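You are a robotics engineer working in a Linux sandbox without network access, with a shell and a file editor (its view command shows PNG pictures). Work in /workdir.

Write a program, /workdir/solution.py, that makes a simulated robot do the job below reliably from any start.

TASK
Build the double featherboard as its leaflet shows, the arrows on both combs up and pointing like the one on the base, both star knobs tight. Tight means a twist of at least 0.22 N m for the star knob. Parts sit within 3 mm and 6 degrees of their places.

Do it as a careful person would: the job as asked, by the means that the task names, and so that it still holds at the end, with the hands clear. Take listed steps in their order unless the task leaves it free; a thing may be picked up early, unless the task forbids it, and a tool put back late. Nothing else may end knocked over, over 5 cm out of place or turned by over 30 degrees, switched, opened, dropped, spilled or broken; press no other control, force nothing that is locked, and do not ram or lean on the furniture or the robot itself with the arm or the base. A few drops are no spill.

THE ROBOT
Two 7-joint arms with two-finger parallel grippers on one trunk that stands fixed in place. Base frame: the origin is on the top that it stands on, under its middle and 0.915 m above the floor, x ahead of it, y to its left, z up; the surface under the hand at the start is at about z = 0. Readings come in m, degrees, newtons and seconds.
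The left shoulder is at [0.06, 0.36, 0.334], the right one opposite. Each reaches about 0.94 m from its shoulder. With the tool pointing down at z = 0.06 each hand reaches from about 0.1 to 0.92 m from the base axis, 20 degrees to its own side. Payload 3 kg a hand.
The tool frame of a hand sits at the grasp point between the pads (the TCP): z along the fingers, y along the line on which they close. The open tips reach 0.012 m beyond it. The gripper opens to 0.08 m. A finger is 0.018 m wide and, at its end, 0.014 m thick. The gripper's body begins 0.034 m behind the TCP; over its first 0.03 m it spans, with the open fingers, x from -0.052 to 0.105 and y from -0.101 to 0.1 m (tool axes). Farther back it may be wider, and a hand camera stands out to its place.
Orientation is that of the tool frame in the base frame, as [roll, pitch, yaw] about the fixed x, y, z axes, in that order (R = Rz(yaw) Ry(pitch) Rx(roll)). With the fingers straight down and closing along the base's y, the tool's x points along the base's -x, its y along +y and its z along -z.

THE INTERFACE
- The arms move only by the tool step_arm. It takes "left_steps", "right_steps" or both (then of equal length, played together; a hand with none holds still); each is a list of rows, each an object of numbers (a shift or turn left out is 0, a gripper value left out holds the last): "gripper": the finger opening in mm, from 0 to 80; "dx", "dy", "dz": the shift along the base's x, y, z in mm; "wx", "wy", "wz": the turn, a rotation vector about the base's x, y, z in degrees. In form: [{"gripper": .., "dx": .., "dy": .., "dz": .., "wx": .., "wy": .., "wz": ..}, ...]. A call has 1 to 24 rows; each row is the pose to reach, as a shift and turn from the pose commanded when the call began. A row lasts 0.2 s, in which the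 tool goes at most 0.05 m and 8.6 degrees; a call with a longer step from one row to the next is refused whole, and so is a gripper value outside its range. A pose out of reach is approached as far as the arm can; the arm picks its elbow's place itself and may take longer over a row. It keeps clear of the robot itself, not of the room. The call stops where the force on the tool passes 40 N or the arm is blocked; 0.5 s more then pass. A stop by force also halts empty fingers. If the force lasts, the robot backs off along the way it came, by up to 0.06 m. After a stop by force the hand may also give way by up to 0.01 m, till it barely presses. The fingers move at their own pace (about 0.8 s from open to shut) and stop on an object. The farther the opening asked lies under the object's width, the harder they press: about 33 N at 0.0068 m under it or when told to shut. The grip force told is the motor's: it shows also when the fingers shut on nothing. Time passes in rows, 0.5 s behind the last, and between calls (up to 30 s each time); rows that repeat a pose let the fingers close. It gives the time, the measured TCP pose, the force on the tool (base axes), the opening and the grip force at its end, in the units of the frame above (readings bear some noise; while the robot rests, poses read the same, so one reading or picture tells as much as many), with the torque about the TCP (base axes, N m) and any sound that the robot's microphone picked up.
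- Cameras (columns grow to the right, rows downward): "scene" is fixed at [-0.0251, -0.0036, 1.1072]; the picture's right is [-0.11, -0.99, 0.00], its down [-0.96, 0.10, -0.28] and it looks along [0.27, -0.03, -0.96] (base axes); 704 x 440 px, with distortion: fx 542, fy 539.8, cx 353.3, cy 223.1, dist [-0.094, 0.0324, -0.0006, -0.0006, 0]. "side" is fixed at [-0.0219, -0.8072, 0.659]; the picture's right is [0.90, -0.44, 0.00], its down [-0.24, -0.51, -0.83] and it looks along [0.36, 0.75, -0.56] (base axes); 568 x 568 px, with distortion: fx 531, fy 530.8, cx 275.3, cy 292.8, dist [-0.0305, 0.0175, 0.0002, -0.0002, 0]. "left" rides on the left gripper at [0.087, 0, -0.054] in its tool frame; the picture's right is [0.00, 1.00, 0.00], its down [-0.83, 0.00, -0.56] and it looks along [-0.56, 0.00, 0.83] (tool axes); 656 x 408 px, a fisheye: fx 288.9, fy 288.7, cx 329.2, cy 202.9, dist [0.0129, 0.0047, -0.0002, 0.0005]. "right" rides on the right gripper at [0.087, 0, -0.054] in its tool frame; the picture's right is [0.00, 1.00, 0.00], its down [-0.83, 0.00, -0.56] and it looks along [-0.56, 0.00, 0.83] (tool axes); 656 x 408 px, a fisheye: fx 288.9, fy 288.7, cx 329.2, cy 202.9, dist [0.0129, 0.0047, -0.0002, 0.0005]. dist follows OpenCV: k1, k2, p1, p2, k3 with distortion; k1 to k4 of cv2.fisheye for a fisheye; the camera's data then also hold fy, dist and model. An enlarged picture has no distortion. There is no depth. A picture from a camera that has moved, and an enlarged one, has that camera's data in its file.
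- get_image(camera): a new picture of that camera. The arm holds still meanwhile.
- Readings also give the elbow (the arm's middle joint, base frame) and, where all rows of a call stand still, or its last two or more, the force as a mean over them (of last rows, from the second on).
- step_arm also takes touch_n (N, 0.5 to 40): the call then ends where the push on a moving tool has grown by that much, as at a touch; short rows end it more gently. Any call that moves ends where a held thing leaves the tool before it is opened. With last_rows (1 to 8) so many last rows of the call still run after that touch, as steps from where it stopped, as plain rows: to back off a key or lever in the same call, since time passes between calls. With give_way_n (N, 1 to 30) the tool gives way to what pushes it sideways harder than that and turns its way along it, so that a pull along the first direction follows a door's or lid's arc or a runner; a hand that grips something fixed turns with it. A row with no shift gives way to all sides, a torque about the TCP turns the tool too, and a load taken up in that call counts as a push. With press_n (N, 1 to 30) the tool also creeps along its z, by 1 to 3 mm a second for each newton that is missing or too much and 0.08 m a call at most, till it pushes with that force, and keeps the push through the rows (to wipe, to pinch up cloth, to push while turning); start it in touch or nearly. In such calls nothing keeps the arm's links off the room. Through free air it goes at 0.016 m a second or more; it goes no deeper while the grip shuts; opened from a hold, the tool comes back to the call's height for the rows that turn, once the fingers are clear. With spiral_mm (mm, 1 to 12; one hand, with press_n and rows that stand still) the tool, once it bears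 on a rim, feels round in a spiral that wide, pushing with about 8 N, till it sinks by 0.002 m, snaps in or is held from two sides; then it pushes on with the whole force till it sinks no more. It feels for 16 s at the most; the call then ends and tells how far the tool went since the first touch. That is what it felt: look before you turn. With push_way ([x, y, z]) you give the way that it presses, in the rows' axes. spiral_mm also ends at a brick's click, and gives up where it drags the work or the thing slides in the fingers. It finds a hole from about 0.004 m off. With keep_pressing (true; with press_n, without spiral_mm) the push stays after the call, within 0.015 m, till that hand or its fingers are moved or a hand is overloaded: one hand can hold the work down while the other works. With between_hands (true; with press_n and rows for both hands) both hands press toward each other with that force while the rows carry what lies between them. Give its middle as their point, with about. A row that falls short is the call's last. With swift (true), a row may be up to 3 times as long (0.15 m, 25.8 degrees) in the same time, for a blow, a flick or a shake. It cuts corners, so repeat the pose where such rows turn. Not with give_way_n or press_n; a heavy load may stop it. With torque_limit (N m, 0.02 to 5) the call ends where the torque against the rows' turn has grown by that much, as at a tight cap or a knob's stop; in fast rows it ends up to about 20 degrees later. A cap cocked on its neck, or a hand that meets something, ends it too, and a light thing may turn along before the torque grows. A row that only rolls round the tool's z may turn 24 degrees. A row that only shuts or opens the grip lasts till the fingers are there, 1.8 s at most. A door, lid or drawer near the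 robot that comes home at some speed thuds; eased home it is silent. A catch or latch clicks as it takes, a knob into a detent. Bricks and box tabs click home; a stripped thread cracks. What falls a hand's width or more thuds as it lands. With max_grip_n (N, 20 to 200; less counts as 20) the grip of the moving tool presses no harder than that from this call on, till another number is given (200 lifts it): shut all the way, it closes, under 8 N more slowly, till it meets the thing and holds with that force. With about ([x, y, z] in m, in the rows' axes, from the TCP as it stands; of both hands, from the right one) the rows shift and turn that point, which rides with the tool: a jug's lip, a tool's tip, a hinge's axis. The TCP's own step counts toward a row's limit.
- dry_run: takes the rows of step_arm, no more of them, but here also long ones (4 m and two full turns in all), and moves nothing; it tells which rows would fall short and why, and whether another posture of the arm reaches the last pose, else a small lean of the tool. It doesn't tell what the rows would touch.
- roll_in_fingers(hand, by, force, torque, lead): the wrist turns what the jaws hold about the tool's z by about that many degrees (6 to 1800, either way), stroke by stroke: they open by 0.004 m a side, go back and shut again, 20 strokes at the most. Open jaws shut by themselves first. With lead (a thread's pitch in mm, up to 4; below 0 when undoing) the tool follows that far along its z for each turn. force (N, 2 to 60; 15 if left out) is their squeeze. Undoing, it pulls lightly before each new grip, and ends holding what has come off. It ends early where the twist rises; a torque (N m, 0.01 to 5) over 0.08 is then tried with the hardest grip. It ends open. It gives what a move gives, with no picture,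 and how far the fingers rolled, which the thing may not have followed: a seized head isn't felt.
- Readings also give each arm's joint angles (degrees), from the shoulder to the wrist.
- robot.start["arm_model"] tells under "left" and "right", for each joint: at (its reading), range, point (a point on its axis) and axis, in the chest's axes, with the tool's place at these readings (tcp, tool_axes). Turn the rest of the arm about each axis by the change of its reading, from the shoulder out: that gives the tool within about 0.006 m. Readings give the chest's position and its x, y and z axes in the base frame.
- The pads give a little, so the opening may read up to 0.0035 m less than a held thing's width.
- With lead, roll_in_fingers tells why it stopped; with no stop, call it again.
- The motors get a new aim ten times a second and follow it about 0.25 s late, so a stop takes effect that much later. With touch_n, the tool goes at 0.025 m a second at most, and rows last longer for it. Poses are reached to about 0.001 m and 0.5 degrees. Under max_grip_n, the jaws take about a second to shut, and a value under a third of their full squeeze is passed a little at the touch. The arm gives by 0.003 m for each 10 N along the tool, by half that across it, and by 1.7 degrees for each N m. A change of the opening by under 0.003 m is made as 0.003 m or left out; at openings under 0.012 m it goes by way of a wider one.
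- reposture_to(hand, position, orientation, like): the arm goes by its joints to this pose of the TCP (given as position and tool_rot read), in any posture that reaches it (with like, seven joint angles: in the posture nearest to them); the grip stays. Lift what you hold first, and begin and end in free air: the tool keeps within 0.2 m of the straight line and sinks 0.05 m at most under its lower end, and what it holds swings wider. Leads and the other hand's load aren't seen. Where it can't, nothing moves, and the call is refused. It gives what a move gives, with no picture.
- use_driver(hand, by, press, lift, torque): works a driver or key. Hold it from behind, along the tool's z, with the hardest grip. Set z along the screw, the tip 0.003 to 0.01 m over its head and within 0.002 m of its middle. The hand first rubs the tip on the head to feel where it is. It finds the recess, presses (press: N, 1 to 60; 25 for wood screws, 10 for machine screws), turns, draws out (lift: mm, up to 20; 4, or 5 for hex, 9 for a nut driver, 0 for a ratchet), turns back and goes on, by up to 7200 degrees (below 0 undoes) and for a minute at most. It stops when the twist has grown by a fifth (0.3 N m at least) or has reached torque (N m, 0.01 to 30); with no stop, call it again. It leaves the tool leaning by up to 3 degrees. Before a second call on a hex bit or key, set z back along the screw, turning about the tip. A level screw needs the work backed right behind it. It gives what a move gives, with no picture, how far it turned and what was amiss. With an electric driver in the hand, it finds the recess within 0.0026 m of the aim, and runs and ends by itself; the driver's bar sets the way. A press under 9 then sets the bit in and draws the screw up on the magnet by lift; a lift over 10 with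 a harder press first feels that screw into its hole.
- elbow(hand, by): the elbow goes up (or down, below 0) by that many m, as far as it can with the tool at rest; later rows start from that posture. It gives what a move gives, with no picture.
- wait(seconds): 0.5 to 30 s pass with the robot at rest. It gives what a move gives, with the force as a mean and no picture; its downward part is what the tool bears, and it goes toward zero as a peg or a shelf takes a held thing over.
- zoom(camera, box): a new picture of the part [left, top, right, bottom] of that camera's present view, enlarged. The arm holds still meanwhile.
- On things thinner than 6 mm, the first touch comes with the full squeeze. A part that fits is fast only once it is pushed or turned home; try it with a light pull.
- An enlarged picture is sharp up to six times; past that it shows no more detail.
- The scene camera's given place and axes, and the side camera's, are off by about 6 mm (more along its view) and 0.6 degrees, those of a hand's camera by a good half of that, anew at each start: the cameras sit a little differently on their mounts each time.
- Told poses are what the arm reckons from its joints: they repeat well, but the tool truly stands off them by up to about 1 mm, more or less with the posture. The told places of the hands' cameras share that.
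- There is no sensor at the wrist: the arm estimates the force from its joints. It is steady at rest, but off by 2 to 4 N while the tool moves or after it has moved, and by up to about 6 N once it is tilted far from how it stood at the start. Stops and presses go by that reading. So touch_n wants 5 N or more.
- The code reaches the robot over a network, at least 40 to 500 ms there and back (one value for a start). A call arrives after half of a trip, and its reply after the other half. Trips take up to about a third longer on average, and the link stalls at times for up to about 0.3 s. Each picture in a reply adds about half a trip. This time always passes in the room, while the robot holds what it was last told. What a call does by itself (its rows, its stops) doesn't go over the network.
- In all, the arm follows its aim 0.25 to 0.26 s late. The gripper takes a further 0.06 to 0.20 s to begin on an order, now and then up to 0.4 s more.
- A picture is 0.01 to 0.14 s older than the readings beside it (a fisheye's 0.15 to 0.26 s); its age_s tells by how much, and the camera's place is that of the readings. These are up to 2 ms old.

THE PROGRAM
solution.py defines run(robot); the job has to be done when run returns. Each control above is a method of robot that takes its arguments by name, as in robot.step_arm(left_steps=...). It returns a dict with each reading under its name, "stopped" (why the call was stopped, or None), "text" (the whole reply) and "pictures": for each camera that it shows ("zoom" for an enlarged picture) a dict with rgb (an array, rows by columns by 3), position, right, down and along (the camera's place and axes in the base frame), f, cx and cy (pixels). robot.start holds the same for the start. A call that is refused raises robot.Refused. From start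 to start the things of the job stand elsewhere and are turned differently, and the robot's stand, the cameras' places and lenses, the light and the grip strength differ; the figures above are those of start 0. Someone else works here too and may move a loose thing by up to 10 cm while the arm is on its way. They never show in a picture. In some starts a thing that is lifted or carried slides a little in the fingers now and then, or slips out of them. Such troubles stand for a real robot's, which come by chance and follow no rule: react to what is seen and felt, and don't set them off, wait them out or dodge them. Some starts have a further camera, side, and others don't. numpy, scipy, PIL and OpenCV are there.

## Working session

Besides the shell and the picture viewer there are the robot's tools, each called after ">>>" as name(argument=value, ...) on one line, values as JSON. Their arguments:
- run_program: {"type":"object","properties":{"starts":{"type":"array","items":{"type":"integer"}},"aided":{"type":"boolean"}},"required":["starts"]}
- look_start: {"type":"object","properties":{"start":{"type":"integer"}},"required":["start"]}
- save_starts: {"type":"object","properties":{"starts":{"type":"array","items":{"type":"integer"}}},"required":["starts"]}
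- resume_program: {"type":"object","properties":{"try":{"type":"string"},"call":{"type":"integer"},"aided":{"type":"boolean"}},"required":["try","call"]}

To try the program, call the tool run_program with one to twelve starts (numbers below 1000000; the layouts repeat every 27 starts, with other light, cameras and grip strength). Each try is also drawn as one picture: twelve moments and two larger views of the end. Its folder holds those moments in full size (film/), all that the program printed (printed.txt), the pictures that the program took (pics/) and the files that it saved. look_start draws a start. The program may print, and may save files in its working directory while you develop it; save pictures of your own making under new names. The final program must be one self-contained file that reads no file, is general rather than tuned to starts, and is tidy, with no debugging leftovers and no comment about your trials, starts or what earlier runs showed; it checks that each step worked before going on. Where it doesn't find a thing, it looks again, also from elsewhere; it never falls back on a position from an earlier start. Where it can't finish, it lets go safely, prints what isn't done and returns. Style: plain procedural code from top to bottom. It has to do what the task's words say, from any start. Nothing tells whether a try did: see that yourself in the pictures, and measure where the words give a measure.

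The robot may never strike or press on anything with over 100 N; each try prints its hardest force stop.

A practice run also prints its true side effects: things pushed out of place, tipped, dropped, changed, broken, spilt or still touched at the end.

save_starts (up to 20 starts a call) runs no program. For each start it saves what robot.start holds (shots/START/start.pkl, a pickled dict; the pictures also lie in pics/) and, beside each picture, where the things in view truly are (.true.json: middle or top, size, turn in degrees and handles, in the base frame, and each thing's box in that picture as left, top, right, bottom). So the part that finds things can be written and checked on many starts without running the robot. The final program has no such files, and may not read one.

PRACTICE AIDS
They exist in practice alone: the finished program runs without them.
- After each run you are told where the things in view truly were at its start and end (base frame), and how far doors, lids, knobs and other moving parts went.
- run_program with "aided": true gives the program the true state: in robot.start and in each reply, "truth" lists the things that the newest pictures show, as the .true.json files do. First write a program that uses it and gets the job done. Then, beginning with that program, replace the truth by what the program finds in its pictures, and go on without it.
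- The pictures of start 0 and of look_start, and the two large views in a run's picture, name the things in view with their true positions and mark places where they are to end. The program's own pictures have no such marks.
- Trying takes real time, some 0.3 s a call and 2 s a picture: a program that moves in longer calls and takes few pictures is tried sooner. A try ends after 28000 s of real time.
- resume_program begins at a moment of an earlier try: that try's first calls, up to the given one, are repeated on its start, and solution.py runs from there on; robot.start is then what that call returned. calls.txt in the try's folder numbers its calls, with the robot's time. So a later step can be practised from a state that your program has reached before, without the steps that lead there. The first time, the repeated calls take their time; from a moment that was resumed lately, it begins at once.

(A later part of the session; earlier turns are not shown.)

```bash
cd /workdir; cat src/d_see.py src/f_look.py
```

```text
# ---------------------------------------------------------------- pictures

def camera_pose(picture):
    """Where the camera truly is: the told place, mended by what is known of its mount."""
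    u, _, vt = np.linalg.svd(np.array([picture["right"], picture["down"], picture["along"]], float).T)
    return pose(picture["position"], u @ vt) @ now.mount[picture["camera"]]


def through_lens(picture, points):
    """Pixels of points given in the camera's frame."""
    x, y, z = np.moveaxis(points, -1, 0)
    if picture.get("model") == "fisheye":
        k, r = picture["dist"], np.hypot(x, y) + 1e-12
        t = np.arctan2(r, z)
        scale = t * (1 + k[0] * t ** 2 + k[1] * t ** 4 + k[2] * t ** 6 + k[3] * t ** 8) / r
        a, b = x * scale, y * scale
    else:
        a, b = x / np.maximum(z, 1e-6), y / np.maximum(z, 1e-6)
        if "dist" in picture:
            k1, k2, p1, p2, k3 = picture["dist"]
            r2 = np.minimum(a * a + b * b, 2.0)
            scale = 1 + k1 * r2 + k2 * r2 ** 2 + k3 * r2 ** 3
            a, b = a * scale + 2 * p1 * a * b + p2 * (r2 + 2 * a * a), b * scale + p1 * (r2 + 2 * b * b) + 2 * p2 * a * b
    return np.stack([picture["f"] * a + picture["cx"], picture.get("fy", picture["f"]) * b + picture["cy"]], -1)


def pixels(picture, points):
    return through_lens(picture, apply(inverse(camera_pose(picture)), points))


def sample(image, uv):
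    uv = uv.astype(np.float32)
    return cv2.remap(image, uv[..., 0], uv[..., 1], cv2.INTER_LINEAR, borderMode=cv2.BORDER_REPLICATE)


def in_picture(picture, uv, border=3):
    height, width = picture["rgb"].shape[:2]
    inside = ((uv > border) & (uv < np.array([width, height]) - border - 1)).all(-1)
    if picture.get("model") == "fisheye":
        inside &= np.hypot(uv[..., 0] - picture["cx"], uv[..., 1] - picture["cy"]) < 1.08 * picture["f"]
    return inside


def make_view(picture, centre, reach, grain, level=False):
    """What lies within reach of centre, redrawn as by a plain camera with pixels of that grain (m) there.

    That camera is aimed at centre; for a level view it looks straight down, so that the scale is the same all over.
    """
    C = camera_pose(picture)
    z = -UP if level else unit(centre - C[:3, 3])
    x = unit(np.cross(-np.eye(3)[0] if level else C[:3, 1], z))
    aim = np.array([x, np.cross(z, x), z]).T
    target, half = (centre - C[:3, 3]) @ aim / grain, int(reach / grain)
    across = np.arange(-half, half + 1.0)
    rays = np.stack(np.broadcast_arrays(across[None], across[:, None], 0.0), -1) + target
    uv = through_lens(picture, rays @ aim.T @ C[:3, :3])
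    stretch = np.linalg.norm(uv[half, half + 1] - uv[half, half])
    image = cv2.GaussianBlur(picture["rgb"].astype(np.float32), (0, 0), max(0.6, 0.8 * stretch))
    image, valid = sample(image, uv), in_picture(picture, uv)
    dx, dy = (cv2.Sobel(image, -1, *d, scale=1 / 8) for d in ((1, 0), (0, 1)))
    energy = (dx * dx + dy * dy).sum(-1)
    noise = np.sqrt(np.percentile(energy[valid], 40)) + 0.05 if valid.any() else 1.0
    field = np.stack([(dx * dx - dy * dy).sum(-1), 2 * (dx * dy).sum(-1)], -1) / (energy + (4 * noise) ** 2)[..., None]
    field = (field * valid[..., None]).astype(np.float32)
    return Record(picture=picture, T=pose(C[:3, 3], aim), f=target[2], origin=half - target[:2], half=half,
                                 grain=grain, image=image, valid=valid, free=valid.copy(), noise=noise, field=field,
                                 soft=cv2.GaussianBlur(field, (0, 0), 0.8))


def view_pixels(view, points):
    inside = apply(inverse(view.T), points)
    return view.f * inside[..., :2] / inside[..., 2:] + view.origin


def view_rays(view, uv):
    return np.concatenate([uv - view.origin, np.full_like(uv[..., :1], view.f)], -1) @ view.T[:3, :3].T


def on_plane(view, uv, point, normal=UP):
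    """Where the rays of these pixels meet the plane through that point."""
    rays = view_rays(view, np.asarray(uv, float))
    return view.T[:3, 3] + rays * ((point - view.T[:3, 3]) @ normal) / (rays @ normal)[..., None]


# ---------------------------------------------------------------- fitting shapes to pictures

def behind_blocks(points, eye, blocks, grow):
    """Which points have a block between themselves and the eye."""
    if not len(blocks):
        return np.zeros(len(points), bool)
    T, half = (np.array(column) for column in zip(*blocks))
    start, half = (points - T[:, None, :3, 3]) @ T[:, :3, :3], half[:, None] + grow
    way = (eye - points) @ T[:, :3, :3] + 1e-12
    near, far = (-half - start) / way, (half - start) / way
    enter, leave = np.minimum(near, far).max(-1), np.maximum(near, far).min(-1)
    return ((enter < leave) & (leave > 0) & (enter < 1)).any(0)


def behind_shape(points, eye, kind, T, grow):
    """Which points are hidden by a part at pose T."""
    form = SHAPES[kind]
    points, eye = apply(inverse(T), points), apply(inverse(T), eye)
    hidden = behind_blocks(points, eye, form.slabs, grow)
    way = eye - points + 1e-12
    for y, radius, lobes, z0, z1 in form.rounds:
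        ends = np.sort((np.array([z0 - grow, z1 + grow]) - points[:, 2:]) / way[:, 2:], 1)
        nearest = -((points[:, :2] - [0, y]) * way[:, :2]).sum(1) / (way[:, :2] ** 2).sum(1)
        span = (radius + lobes) / np.linalg.norm(way[:, :2], axis=1)
        enter = np.maximum(np.maximum(ends[:, 0], 0), nearest - span)
        leave = np.minimum(ends[:, 1], nearest + span)
        on_way = points[:, None, :2] - [0, y] + np.linspace(enter, leave, 9).T[..., None] * way[:, None, :2]
        rim = radius + grow + lobes * np.cos(6 * np.arctan2(on_way[..., 1], on_way[..., 0]))
        hidden |= (enter < leave) & (np.linalg.norm(on_way, axis=-1) < rim).any(1)
    return hidden


def in_view(view, uv):
    at = np.clip(uv.round().astype(int), 0, 2 * view.half)
    return (np.abs(uv - view.half) < view.half - 3).all(1) & view.valid[at[:, 1], at[:, 0]]


def uncovered(view, points, kind, T, others):
    """Which of these points on a part are hidden neither by the hands nor by other parts."""
    eye = view.T[:3, 3]
    clear = ~behind_blocks(points, eye, in_the_way(view.picture["hiders"], eye, T, kind), 0.0)
    for thing in others:
        if in_the_way(blocks_of([thing]), eye, T, kind):
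            clear &= ~behind_shape(points, eye, thing.kind, thing.T, -0.0002)
    return clear


def visible_edges(view, kind, T, others=()):
    """The edge points of a part that this view shows: places, pixels, normals in the picture, the share not hidden."""
    edges, eye = SHAPES[kind].edges, view.T[:3, 3]
    towards = apply(inverse(T), eye) - edges[:, :3]
    front_1, front_2 = (towards * edges[:, 6:9]).sum(1) > 0, (towards * edges[:, 9:12]).sum(1) > 0
    rows = np.flatnonzero((front_1 != front_2) | (front_1 & (edges[:, 12] > 0)))
    points = apply(T, edges[rows, :3])
    uv = view_pixels(view, points)
    along = view_pixels(view, points + 1e-4 * edges[rows, 3:6] @ T[:3, :3].T) - uv
    shown = in_view(view, uv) & (np.linalg.norm(along, axis=1) > 0.3e-4 / view.grain)
    shown = np.flatnonzero(shown & ~behind_shape(points, eye, kind, T, -0.0004))
    shown = shown[np.unique(uv[shown].round().astype(int) // 3 @ [1, 9999], return_index=True)[1]]
    for part in riders(kind, T):
        shown = shown[~behind_shape(points[shown], eye, part.kind, part.T, 0.0005)]
    whole, shown = len(shown), shown[uncovered(view, points[shown], kind, T, others)]
    return points[shown], uv[shown], unit(along[shown][:, ::-1] * [1, -1]), len(shown) / max(whole, 1)


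def in_the_way(blocks, eye, T, kind):
    """Those of the blocks that may stand between the eye and a part."""
    middle = middle_of(kind, T)
    return blocks if behind_blocks(middle[None], eye, blocks, SHAPES[kind].radius)[0] else []


def doubled(normals):
    return np.c_[normals[:, 0] ** 2 - normals[:, 1] ** 2, 2 * normals[:, 0] * normals[:, 1]]


def edge_offsets(view, kind, T, search, others=()):
    """For each visible edge point: its place, the way across it, how far off the picture's edge is, a weight."""
    points, uv, normals, share = visible_edges(view, kind, T, others)
    if len(points) < 6:
        return np.zeros((0, 3)), np.zeros((0, 3)), np.zeros(0), np.zeros(0), 0.0
    steps = np.arange(-search - 2, search + 2.1, 0.5)
    lines = uv[:, None] + steps[None, :, None] * normals[:, None]
    beside = (normals[:, ::-1] * [1, -1])[:, None]
    strips = [sample(view.image, lines + k * beside) for k in (-1.5, 0, 1.5)]
    profile = sum(strips) / 3
    across = np.linalg.norm(profile[:, 2:] - profile[:, :-2], axis=-1)
    lengthwise = np.linalg.norm(strips[2] - strips[0], axis=-1)[:, 1:-1] / 3
    steps = steps[1:-1]
    peak = (across[:, 1:-1] >= across[:, :-2]) & (across[:, 1:-1] > across[:, 2:])
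    quality = across ** 2 / (across ** 2 + 9 * lengthwise ** 2 + (3 * view.noise) ** 2 + (0.012 * profile[:, 1:-1, 1]) ** 2)
    merit = (quality * across ** 0.3 * np.exp(-(steps / search) ** 2))[:, 1:-1] * peak
    i, k = np.arange(len(points)), merit.argmax(1) + 1
    before, top, after = across[i, k - 1], across[i, k], across[i, k + 1]
    offset = steps[k] + 0.25 * np.clip((after - before) / np.maximum(2 * top - before - after, 1e-6), -1, 1)
    depth = (points - view.T[:3, 3]) @ view.T[:3, 2]
    way = np.c_[normals, -((uv - view.origin) * normals).sum(1) / view.f] @ view.T[:3, :3].T
    return points, way, offset * depth / view.f, quality[i, k] * peak.any(1), share


def support(view, kind, T, others=()):
    """How well the picture bears out a part's edges, from 0 to 1, going by the direction in which it does so least."""
    points, ways, offsets, weights, share = edge_offsets(view, kind, T, 2.0, others)
    if len(offsets) < 20:
        return 0.0
    compass, borne = view.T[:3, :2] @ circle(1, 12).T, weights * np.exp(-(offsets / (1.3 * view.grain)) ** 2)
    directions = unit(ways @ compass) ** 2
    least = (borne @ directions / directions.sum(0)).min()
    if kind == "spacer":
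        # Any corner in the picture bears out half of its boxy outline, so each half has to do its share.
        halves = (points - points.mean(0)) @ compass > 0
        least = min(least, 1.4 * (borne @ halves / halves.sum(0)).min())
    return least * min(1.0, share / 0.35, len(offsets) / (70 if kind in LARGE else 20))


def edge_equations(view, kind, T, search, others):
    points, way, offsets, weights, _ = edge_offsets(view, kind, T, search, others)
    weights = weights / (1 + (offsets / (0.35 * search * view.grain)) ** 2) ** 2 / (2 * view.grain) ** 2
    return points, way, offsets, weights


def refine(views, kind, T, slack, frame=np.eye(3), searches=(6, 4, 3, 2, 2), others=(), anchor=None):
    """Moves a part's pose till its edges lie on the pictures' edges.

    slack says how far it may stray from the anchor pose: three shifts (mm), three turns (degrees), in the frame's axes.
    """
    anchor = T if anchor is None else anchor
    stiffness = np.diag(np.r_[np.array(slack[:3]) / 1000, np.radians(slack[3:])] ** -2.0)
    for search in searches:
        middle = middle_of(kind, T)
        strayed = np.r_[(middle - middle_of(kind, anchor)) @ frame,
                        Rotation.from_matrix(T[:3, :3] @ anchor[:3, :3].T).as_rotvec() @ frame]
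        H, b = stiffness.copy(), -stiffness @ strayed
        for view in views:
            points, way, offsets, weights = edge_equations(view, kind, T, search, others)
            J = np.c_[way @ frame, np.cross(points - middle, way) @ frame]
            H, b = H + J.T @ (J * weights[:, None]), b + J.T @ (weights * offsets)
        step = np.linalg.solve(H, b)
        T = pose(middle) @ nudge(np.r_[frame @ step[:3], frame @ step[3:]]) @ pose(-middle) @ T
    return T


def middle_of(kind, T):
    return apply(T, SHAPES[kind].middle)


def slide_match(view, kind, T, within, others=(), normal=UP, landmarks=()):
    """Slides a part's outline over the view, together with those of the landmarks that are fitted on it.

    Returns the best match and the pose, moved in a plane, that gives it.
    """
    _, uv, normals, share = visible_edges(view, kind, T, others)
    if len(uv) < 15 or share < 0.2:
        return 0.0, T
    for part in landmarks:
        _, more_uv, more_normals, _ = visible_edges(view, part.kind, T @ part.T, others)
        uv, normals = np.vstack([uv, more_uv]), np.vstack([normals, more_normals])
    span = int(within / view.grain)
    at = uv.round().astype(int)
    low = at.min(0)
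    stencil = np.zeros((*(at.max(0) - low + 1)[::-1], 2), np.float32)
    np.add.at(stencil, (at[:, 1] - low[1], at[:, 0] - low[0]), doubled(normals) / len(uv))
    corner = np.maximum(low - span, 0)
    region = view.soft[corner[1]:low[1] + stencil.shape[0] + span, corner[0]:low[0] + stencil.shape[1] + span]
    _, best, _, where = cv2.minMaxLoc(cv2.matchTemplate(region, stencil, cv2.TM_CCORR))
    middle = middle_of(kind, T)
    return best, shifted(T, on_plane(view, view_pixels(view, middle) + corner + where - low, middle, normal) - middle)


# ---------------------------------------------------------------- taking pictures

def hand_hiders(hand):
    """Blocks for the fingers and the gripper's body, which hide things from the cameras."""
    half, T = 500 * opening(hand), tool(hand)
    pieces = [mm_block(-30, 24, -104, 104, -100, -34)]
    for side in (-1, 1):
        for y0, y1, z0, z1 in ((-1, 15.5, -8, 13), (5, 23, -17, -6), (12, 29, -36, -15)):
            pieces.append(mm_block(-11, 11, *sorted((side * (half + y0), side * (half + y1))), z0, z1))
    return [(T @ place, size) for place, size in pieces]


def label(picture, camera):
    return dict(picture, camera=camera, hiders=[piece for hand in HANDS for piece in hand_hiders(hand)])


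def photo(camera):
    return label(now.robot.get_image(camera=camera)["pictures"][camera], camera)


def eye(camera):
    """The camera's pose at this moment."""
    first = now.first[camera]
    return tool(camera) @ now.seat[camera] @ now.mount[camera] if camera in HANDS else camera_pose(first)


def close_up(camera, centre, reach):
    """An enlarged picture of what lies within reach of centre."""
    lens, target = now.first[camera], apply(inverse(eye(camera)), centre)
    across = unit(np.cross([0, 1, 0], target))
    ring = circle(reach, 12)
    uv = through_lens(lens, target + ring[:, :1] * across + ring[:, 1:] * unit(np.cross(target, across)))
    height, width = lens["rgb"].shape[:2]
    low, high = np.maximum(uv.min(0) - 4, 0), np.minimum(uv.max(0) + 4, [width, height])
    if (high - low).min() < 12 or (high - low).max() > 400:
        return photo(camera)
    return label(now.robot.zoom(camera=camera, box=[int(v) for v in (*low, *high)])["pictures"]["zoom"], camera)


def view_of(camera, centre, reach):
    """A view of what lies within reach of centre, about as fine as the camera's enlarged picture."""
    distance = np.linalg.norm(centre - eye(camera)[:3, 3])
    return make_view(close_up(camera, centre, reach), centre, reach, max(reach / 280, distance / 800))


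def calibrate(hand, picture):
    """Finds how a hand's camera sits on its mount from where it sees the open fingers. Tells whether it found them."""
    T, C = tool(hand), camera_pose(picture)
    view = make_view(dict(picture, hiders=[]), T[:3, 3], 0.08, 0.0003)
    axes = view.T[:3, :3]
    matches = [slide_match(view, "pads", shifted(T, depth * axes[:, 2]), 0.012, normal=axes[:, 2])
               for depth in np.linspace(-0.018, 0.018, 25)]
    seen = refine([view], "pads", max(matches, key=lambda match: match[0])[1], [5, 5, 5, 0.3, 0.3, 0.3], axes, (4, 3, 2, 2))
    if support(view, "pads", seen) < 0.6:
        return False
    now.mount[hand] = now.mount[hand] @ inverse(C) @ T @ inverse(seen) @ C
    return True
```

```bash
cd /workdir; cat src/g_find.py
```

```text
# ---------------------------------------------------------------- finding things

LARGE, SMALL = ("comb", "base"), ("washer", "knob", "spacer")
COUNT = {"base": 1, "comb": 2, "spacer": 2, "washer": 2, "knob": 2}
FAIR = {"base": 0.2, "comb": 0.4, "spacer": 0.33, "washer": 0.4, "knob": 0.27}


def add_thing(kind, T, merit):
    now.things.append(Record(kind=kind, T=T, merit=merit))
    return now.things[-1]


def forget(thing):
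    now.things = [kept for kept in now.things if kept is not thing]


def doubts(kind, T):
    """How often a part that was taken to lie there could not be picked up."""
    return sum(np.linalg.norm(middle_of(kind, T) - spot) < 0.012 for spot in now.misses)


def lying(kind):
    """The things of a kind that lie on the bench, the surest first."""
    things = [thing for thing in now.things if thing.kind == kind]
    return sorted(things, key=lambda thing: doubts(kind, thing.T) - thing.merit - 0.3 * thing.T[2, 2])


def missing(kind):
    return COUNT[kind] - sum(thing.kind == kind for thing in [*now.things, *now.fitted.values(), *now.held.values()] if thing)


def find_board(pictures):
    """The kit board's pose: the rectangle of its size that covers most blue and least wood."""
    grain = 0.004
    xs, ys = np.arange(-0.1, 0.8, grain), np.arange(-0.8, 0.8, grain)
    grid = np.stack(np.broadcast_arrays(xs[:, None], ys[None], BOARD_TOP), -1)
    votes = np.zeros(grid.shape[:2], np.float32)
    for picture in pictures:
        uv = pixels(picture, grid)
        colour = sample(cv2.GaussianBlur(picture["rgb"].astype(np.float32), (0, 0), 1), uv) + 4
        shown = in_picture(picture, uv) & (colour.sum(-1) > 70)
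        if shown.sum() > 500:
            blueness = np.log(colour[..., 2] / colour[..., 0])
            wood, bluest = np.percentile(blueness[shown], [35, 97])
            blueness = (blueness - wood) / max(bluest - wood, 0.4)
            votes += shown * (1.0 * (blueness > 0.65) - 0.3 * (blueness < 0.2))
    options = []
    for yaw in range(-20, 21, 2):
        stencil = np.zeros((221, 221), np.float32)
        corners = (rectangle(-1, 1, -1, 1) * BOARD_SIZE[:2] / 2 / grain) @ turn(UP, yaw)[:2, :2].T + 110
        cv2.fillConvexPoly(stencil, corners[:, ::-1].round().astype(np.int32), 1)
        _, best, _, (column, row) = cv2.minMaxLoc(cv2.filter2D(votes, -1, stencil, borderType=cv2.BORDER_CONSTANT))
        options.append((best, pose([xs[row], ys[column], 0], turn(UP, yaw))))
    best, T = max(options, key=lambda option: option[0])
    return T if best > 0.25 * BOARD_SIZE[:2].prod() / grain ** 2 else None


def lying_ways(kind):
    """The ways in which a part may lie, as axes: first the common ones, then those propped on an edge."""
    common, propped = {
        "base": ([(0, 4, 0)], []),
        "comb": ([(0, 4, 0), (180, 4, 0)], [(tilt, 4, 0) for tilt in (-90, -20, 20, 160, 200)]),
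        "spacer": ([(0, 360, 0), (90, 15, 0)], [(30, 30, 0), (60, 30, 0)]),
        "washer": ([(0, 360, 0)], [(25, 45, 0)]),
        "knob": ([(tilt, 360, spin) for tilt in (0, 180) for spin in (0, 15, 30, 45)] + [(52, 15, 30), (90, 15, 30)],
                 [(tilt, 30, spin) for tilt in (25, 70, 115, 155) for spin in (0, 30)])}[kind]
    return [[turn(UP, yaw) @ turn([0, 1, 0], tilt) @ turn(UP, spin) for tilt, step, spin in ways for yaw in range(0, 360, step)]
            for ways in (common, propped)]


WAYS = {kind: lying_ways(kind) for kind in LARGE + SMALL}


def lay(kind, axes, spot=(0, 0, 0)):
    """The pose of a part that lies with these axes and has its lowest point at the height of the spot under its middle."""
    form = SHAPES[kind]
    middle = axes @ form.middle
    return pose(spot - np.r_[middle[:2], (form.edges[:, :3] @ axes[2]).min()], axes)


def surfaces(spot, way, reach, things):
    """What is met on coming down that way through a spot, or within reach of it: frames that have their z off the surface."""
    points = spot + np.c_[np.vstack([[0, 0], circle(reach, 8)]), np.zeros(9)]
    heights, frames = np.full(len(points), -9.0), [None] * len(points)
    for T, half in bearers(things):
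        k = np.abs(T[2, :3]).argmax()
        normal = T[:3, k] * np.sign(T[2, k])
        face = T[:3, 3] + half[k] * normal
        hits = points + ((face - points) @ normal)[:, None] * way / (way @ normal)
        for i in np.flatnonzero((distance_to_blocks(hits, [(T, half)]) < 0.001) & (hits[:, 2] > heights)):
            heights[i], frames[i] = hits[i, 2], pose(hits[0], swing(UP, normal))
    return list({round(frame[2, 3], 3): frame for frame in frames if frame is not None}.values())


def silhouette(view, kind, T, grow):
    """The pixels that a part covers, with a margin of that many metres."""
    points, mask = SHAPES[kind].edges[:, :3], np.zeros(view.valid.shape, np.uint8)
    stud = points[:, 2] > PLATE + 0.001
    pieces = [~stud, np.hypot(points[:, 0], points[:, 1] - STUD_Y) < 0.005, np.hypot(points[:, 0], points[:, 1] + STUD_Y) < 0.005]
    for piece in pieces if kind == "base" else [slice(None)]:
        outline = cv2.convexHull(np.clip(view_pixels(view, apply(T, points[piece])), -9999, 9999).round().astype(np.int32))
        cv2.fillConvexPoly(mask, outline, 1)
        cv2.polylines(mask, [outline], True, int(grow > 0), max(1, int(2 * abs(grow) / view.grain)))
    return mask > 0


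def blank_out(view, things):
    """Takes these things, the room and the robot out of what is searched in a view."""
    across = np.linspace(0, 2 * view.half, 80)
    points = on_plane(view, np.stack(np.meshgrid(across, across), -1).reshape(-1, 2), BOARD_TOP * UP)
    columns = [block(SHOULDER[hand] * [1, 1, 0.5], [0.13, 0.13, 0.36]) for hand in HANDS]
    hidden = behind_blocks(points, view.T[:3, 3], room_blocks() + columns + view.picture["hiders"], 0.002)
    view.free &= ~cv2.resize(hidden.reshape(80, 80).astype(np.uint8), view.valid.shape).astype(bool)
    for thing in things:
        view.free &= ~silhouette(view, thing.kind, thing.T, 0.003)
    view.soft = view.soft * view.free[..., None]


def shows_arrow(view, T, others):
    """Whether the base's white arrow stands out from its plate just where it should, as far as it is in sight."""
    rim, inward = apply(T, BASE_ARROW[:, :3]), 0.0014 * np.cross(UP, BASE_ARROW[:, 3:6]) @ T[:3, :3].T
    shown = in_view(view, view_pixels(view, rim)) & uncovered(view, rim, "base", T, others + riders("base", T))
    inside, outside = sample(view.image, view_pixels(view, np.array([rim + inward, rim - inward])))[:, shown, 0]
    return shown.sum() > 8 and np.mean(inside > 1.3 * outside) > 0.6


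def has_its_colour(view, kind, T, others):
    """The base has its arrow. Against the board's blue a washer is yellow, a knob dark, and a spacer neither, with lights and shades."""
    if kind == "base":
        return shows_arrow(view, T, others)
    inside = silhouette(view, kind, T, -0.002) & view.valid
    if kind == "comb" or not inside.any():
        return inside.any()
    red, green, blue = np.log((view.image[inside] + 4) / now.board_colour[view.picture["camera"]]).T
    yellow, (dark, middling, light) = np.median(red - blue) > 0.9, np.percentile(green, [3, 50, 97])
    return {"washer": yellow, "knob": not yellow and middling < 0.15,
            "spacer": not yellow and light > 0.15 and light - dark > 0.22}[kind]


def is_at_rest(kind, T, others):
    """Whether a part at that pose touches what is under it, without reaching into it."""
    return kind in LARGE or abs(distance_to_blocks(apply(T, SHAPES[kind].edges[::3, :3]), bearers(others)).min()) < 0.0045


def busy_spots(view):
    """Pixels round which edges run in all directions, as on a small thing; the busiest first."""
    width, strength = 0.01 / view.grain, np.linalg.norm(view.soft, axis=-1)
    busy = (cv2.GaussianBlur(strength ** 2, (0, 0), width)
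            - np.linalg.norm(cv2.GaussianBlur(view.soft * strength[..., None], (0, 0), width), axis=-1))
    rows, columns = np.nonzero((busy == ndimage.maximum_filter(busy, int(3 * width))) & (busy > 0.02) & view.free)
    return np.c_[columns, rows][np.argsort(-busy[rows, columns])]


def best_fit(view, kind, guesses, within, slack, others, count, by_colour, unmoved=()):
    """Slides each guess over the view and fits the best few, and the unmoved ones. Returns the best support and its pose."""
    matches = sorted((slide_match(view, kind, T, within, others) for T in guesses), key=lambda match: -match[0])
    matches = [T for _, T in matches[:5 * count] if is_at_rest(kind, T, others)] or guesses
    fits = [refine([view], kind, T, slack, searches=(8, 5, 4, 3, 2, 2), others=others) for T in [*matches[:count], *unmoved]]
    likely = [is_at_rest(kind, T, others) and (not by_colour or has_its_colour(view, kind, T, others)) for T in fits]
    return max(((support(view, kind, T, others) * is_likely, T) for T, is_likely in zip(fits, likely)), key=lambda fit: fit[0])


def identify(view, kind, uv, within, others, ways, by_colour=True):
    """The best support and pose for a small part that lies in one of these ways near that pixel."""
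    spot = on_plane(view, uv, 0.02 * UP)
    back = unit(view.T[:3, 3] - spot)
    under_middle = SHAPES[kind].middle[2] * (back / back[2] - UP)
    guesses = [shifted(ground, under_middle) @ lay(kind, axes) for ground in surfaces(spot, back, 0.018, others) for axes in ways]
    return best_fit(view, kind, guesses, within, [8, 8, 1.5, 6, 6, 12], others, 4, by_colour)


def find_small(view, centre, reach, thorough, on_top=False):
    """Notes the small parts in a view that are not yet known: those beside the large parts, or also those on top of them."""
    blank_out(view, [thing for thing in known() if thing.kind in SMALL or not on_top])
    for uv in busy_spots(view):
        kinds = [kind for kind in SMALL if not on_top or missing(kind) > 0]
        if np.abs(on_plane(view, uv, centre) - centre)[:2].max() > reach or not view.free[uv[1], uv[0]]:
            continue
        near = view.image[max(uv[1] - 40, 0):uv[1] + 40, max(uv[0] - 40, 0):uv[0] + 40, 1]
        has_dark = np.percentile(near, 8) < now.board_colour[view.picture["camera"]][1]
        fits = [(*identify(view, kind, uv, 0.025, known(), sum(WAYS[kind][:1 + thorough], [])), kind)
                for kind in kinds if kind != "knob" or has_dark]
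        merit, T, kind = max(fits, key=lambda fit: fit[0] - FAIR[fit[2]], default=(0, None, "knob"))
        if merit > FAIR[kind] and doubts(kind, T) < 2:
            if all(np.linalg.norm(middle_of(kind, T) - middle_of(thing.kind, thing.T)) > 0.012 for thing in known() if thing.kind in SMALL):
                blank_out(view, [add_thing(kind, T, merit)])


def fit_large(view, kind, T, others, within=0.015):
    """The best support and pose for a comb or the base that lies about as at T."""
    heights, yaws, slack = (0, -0.008, 0.008), (0, -3, 3), [8, 8, 8, 10, 10, 5]
    if kind == "base":
        T = pose(np.r_[T[:2, 3], BOARD_TOP], upright(T[:3, :3]))
        heights, yaws, slack = (0,), (0, -1.5, 1.5, -3, 3, -5, 5), [8, 8, 0.7, 0.2, 0.2, 5]
    for within in (within, 0.006):
        start = middle_of(kind, T)
        spins = [pose(start) @ pose(axes=turn(UP, yaw)) @ pose(-start) @ T for yaw in yaws]
        merit, T = best_fit(view, kind, [shifted(spun, dz * UP) for spun in spins for dz in heights], within, slack, others, 2, True, [T])
        if np.linalg.norm(middle_of(kind, T) - start) < 0.0015:
            break
    return merit, T


def confirm_large(camera, kind, T):
    """Notes a comb or the base if an enlarged picture shows it about at T. Tells whether it does."""
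    merit, T = fit_large(view_of(camera, middle_of(kind, T), 0.125), kind, T, known())
    if merit > FAIR[kind]:
        add_thing(kind, T, merit)
    return merit > FAIR[kind]


def find_large(overview, kind, guesses, within):
    """Notes the combs or the base, as far as they are missing, by sliding these guesses over a view."""
    top_comb = [part for part in now.fitted.values() if kind == "base" and part.kind == "comb"][-1:]
    for _ in range(missing(kind) + 1):
        if missing(kind) <= 0:
            break
        blank_out(overview, known())
        match, T = max((slide_match(overview, kind, T, within, landmarks=top_comb) for T in guesses), key=lambda fit: fit[0])
        if match < 0.22:
            break
        if not confirm_large(overview.picture["camera"], kind, T):
            blank_out(overview, [Record(kind=kind, T=T)])


def find_comb_on_base(hand, B):
    """Notes a comb that has come down on the base, which stands about at B. It may lean on it at any angle."""
    view = view_of(hand, apply(B, [0, 0, 0.03]), 0.15)
    overview = make_view(view.picture, apply(B, [0, 0, 0.03]), 0.24, 0.0015, level=True)
    base = Record(kind="base", T=B)
    for thing in [base] + riders("base", B):
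        for uv in visible_edges(overview, thing.kind, thing.T, riders("base", B) * (thing is base))[1]:
            cv2.circle(overview.soft, uv.round().astype(int).tolist(), 1, 0, -1)
    matches = []
    for tilt, z in itertools.product(range(0, 360, 18), (0.003, 0.025)):
        guesses = [B @ lay("comb", turn(UP, yaw + half) @ turn([0, 1, 0], tilt), (0, 0, z)) for yaw in range(-12, 13, 4) for half in (0, 180)]
        matches.append(max((slide_match(overview, "comb", T, 0.09) for T in guesses), key=lambda match: match[0]))
    others = [thing for thing in known() if thing.kind != "base" and thing.T[2, 3] < 0.03]
    fits = [fit_large(view, "comb", T, others) for _, T in sorted(matches, key=lambda match: -match[0])[:6]]
    fits = [(merit, T) for merit, T in fits if all(np.linalg.norm(T[:3, 3] - thing.T[:3, 3]) > 0.01 for thing in known() + riders("base", B))]
    merit, T = max(fits, key=lambda fit: fit[0], default=(0, None))
    dbg('comb on base', [(round(m, 2), (1000 * middle_of('comb', F)).round().astype(int).tolist(), round(angle(F[:3, 2], UP))) for m, F in fits])  #DBG
    if merit > FAIR["comb"]:
        add_thing("comb", T, merit)


def scan(hand, centre, reach, thorough=False):
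    """Looks afresh at what lies within reach of centre, from where the hand's camera is."""
    overview = make_view(photo(hand), centre, reach + 0.1, reach / 110, level=True)
    if hand not in now.board_colour:
        now.board = refine([overview], "board", now.board, [20, 20, 0.1, 0.05, 0.05, 2], searches=(12, 8, 6, 4, 3, 2))
        now.board_colour[hand] = np.median(overview.image[silhouette(overview, "board", now.board, -0.01) & overview.valid], 0) + 4
    earlier = [thing for thing in now.things if np.abs(middle_of(thing.kind, thing.T) - centre)[:2].max() < reach - 0.02]
    for thing in earlier:
        forget(thing)
    for thing in earlier:
        if thing.kind in LARGE:
            confirm_large(hand, thing.kind, thing.T)
    for kind, z in (("comb", BOARD_TOP + 0.004), ("base", BOARD_TOP)):
        find_large(overview, kind, [lay(kind, axes, (*centre[:2], z)) for axes in sum(WAYS[kind][:1 + thorough], [])], reach)
    for dx, dy in rectangle(-0.5, 0.5, -0.5, 0.5) * reach:
        tile = centre + [dx, dy, 0]
        picture = close_up(hand, tile, reach / 2 + 0.035)
        find_small(make_view(picture, tile, reach / 2 + 0.04, 0.0005, level=True), tile, reach / 2 + 0.005, thorough)
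    for kind in SMALL:
        while missing(kind) < 0:
            forget(lying(kind)[-1])
    dbg('scan', hand, centre, [(t.kind, (1000 * middle_of(t.kind, t.T)).round().astype(int).tolist(), round(angle(t.T[:3, 2], UP)), round(float(t.merit), 2)) for t in now.things])  #DBG


def overlook(hands, target, distance, yaw=0, slant=0):
    """Brings the camera of one of these hands to that distance above the target. Returns the hand."""
    sight = turn([0, 1, 0], -19) @ UP
    options, blocks = [], obstacles()
    for extra in (0, 35, -35, 70, -70, 110, -110, 180):
        for hand, lean in itertools.product(hands, (0, 14, -14)):
            axes = tool_axes(yaw + extra, slant + lean - 19)
            T = pose(target - axes @ (now.seat[hand][:3, 3] + distance * sight), axes)
            found = tool_clearance([T], hand_balls(WIDEST), blocks)[0] > 0.03 and best_posture(hand, [T], blocks, joints(hand))
            if found:
                options.append((found[0] + 6 * abs(lean) + abs(extra), hand, found[1]))
        if options and min(option[0] for option in options) < 150 + abs(extra):
            break
    if not options:
        raise Trouble(f"no camera can be brought above {target.round(2)}")
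    _, hand, posture = min(options, key=lambda option: option[0])
    park(other(hand), np.linspace(joints(hand), posture, 12))
    follow_way(hand, posture)
    set_grip(hand, WIDEST)
    return hand
```

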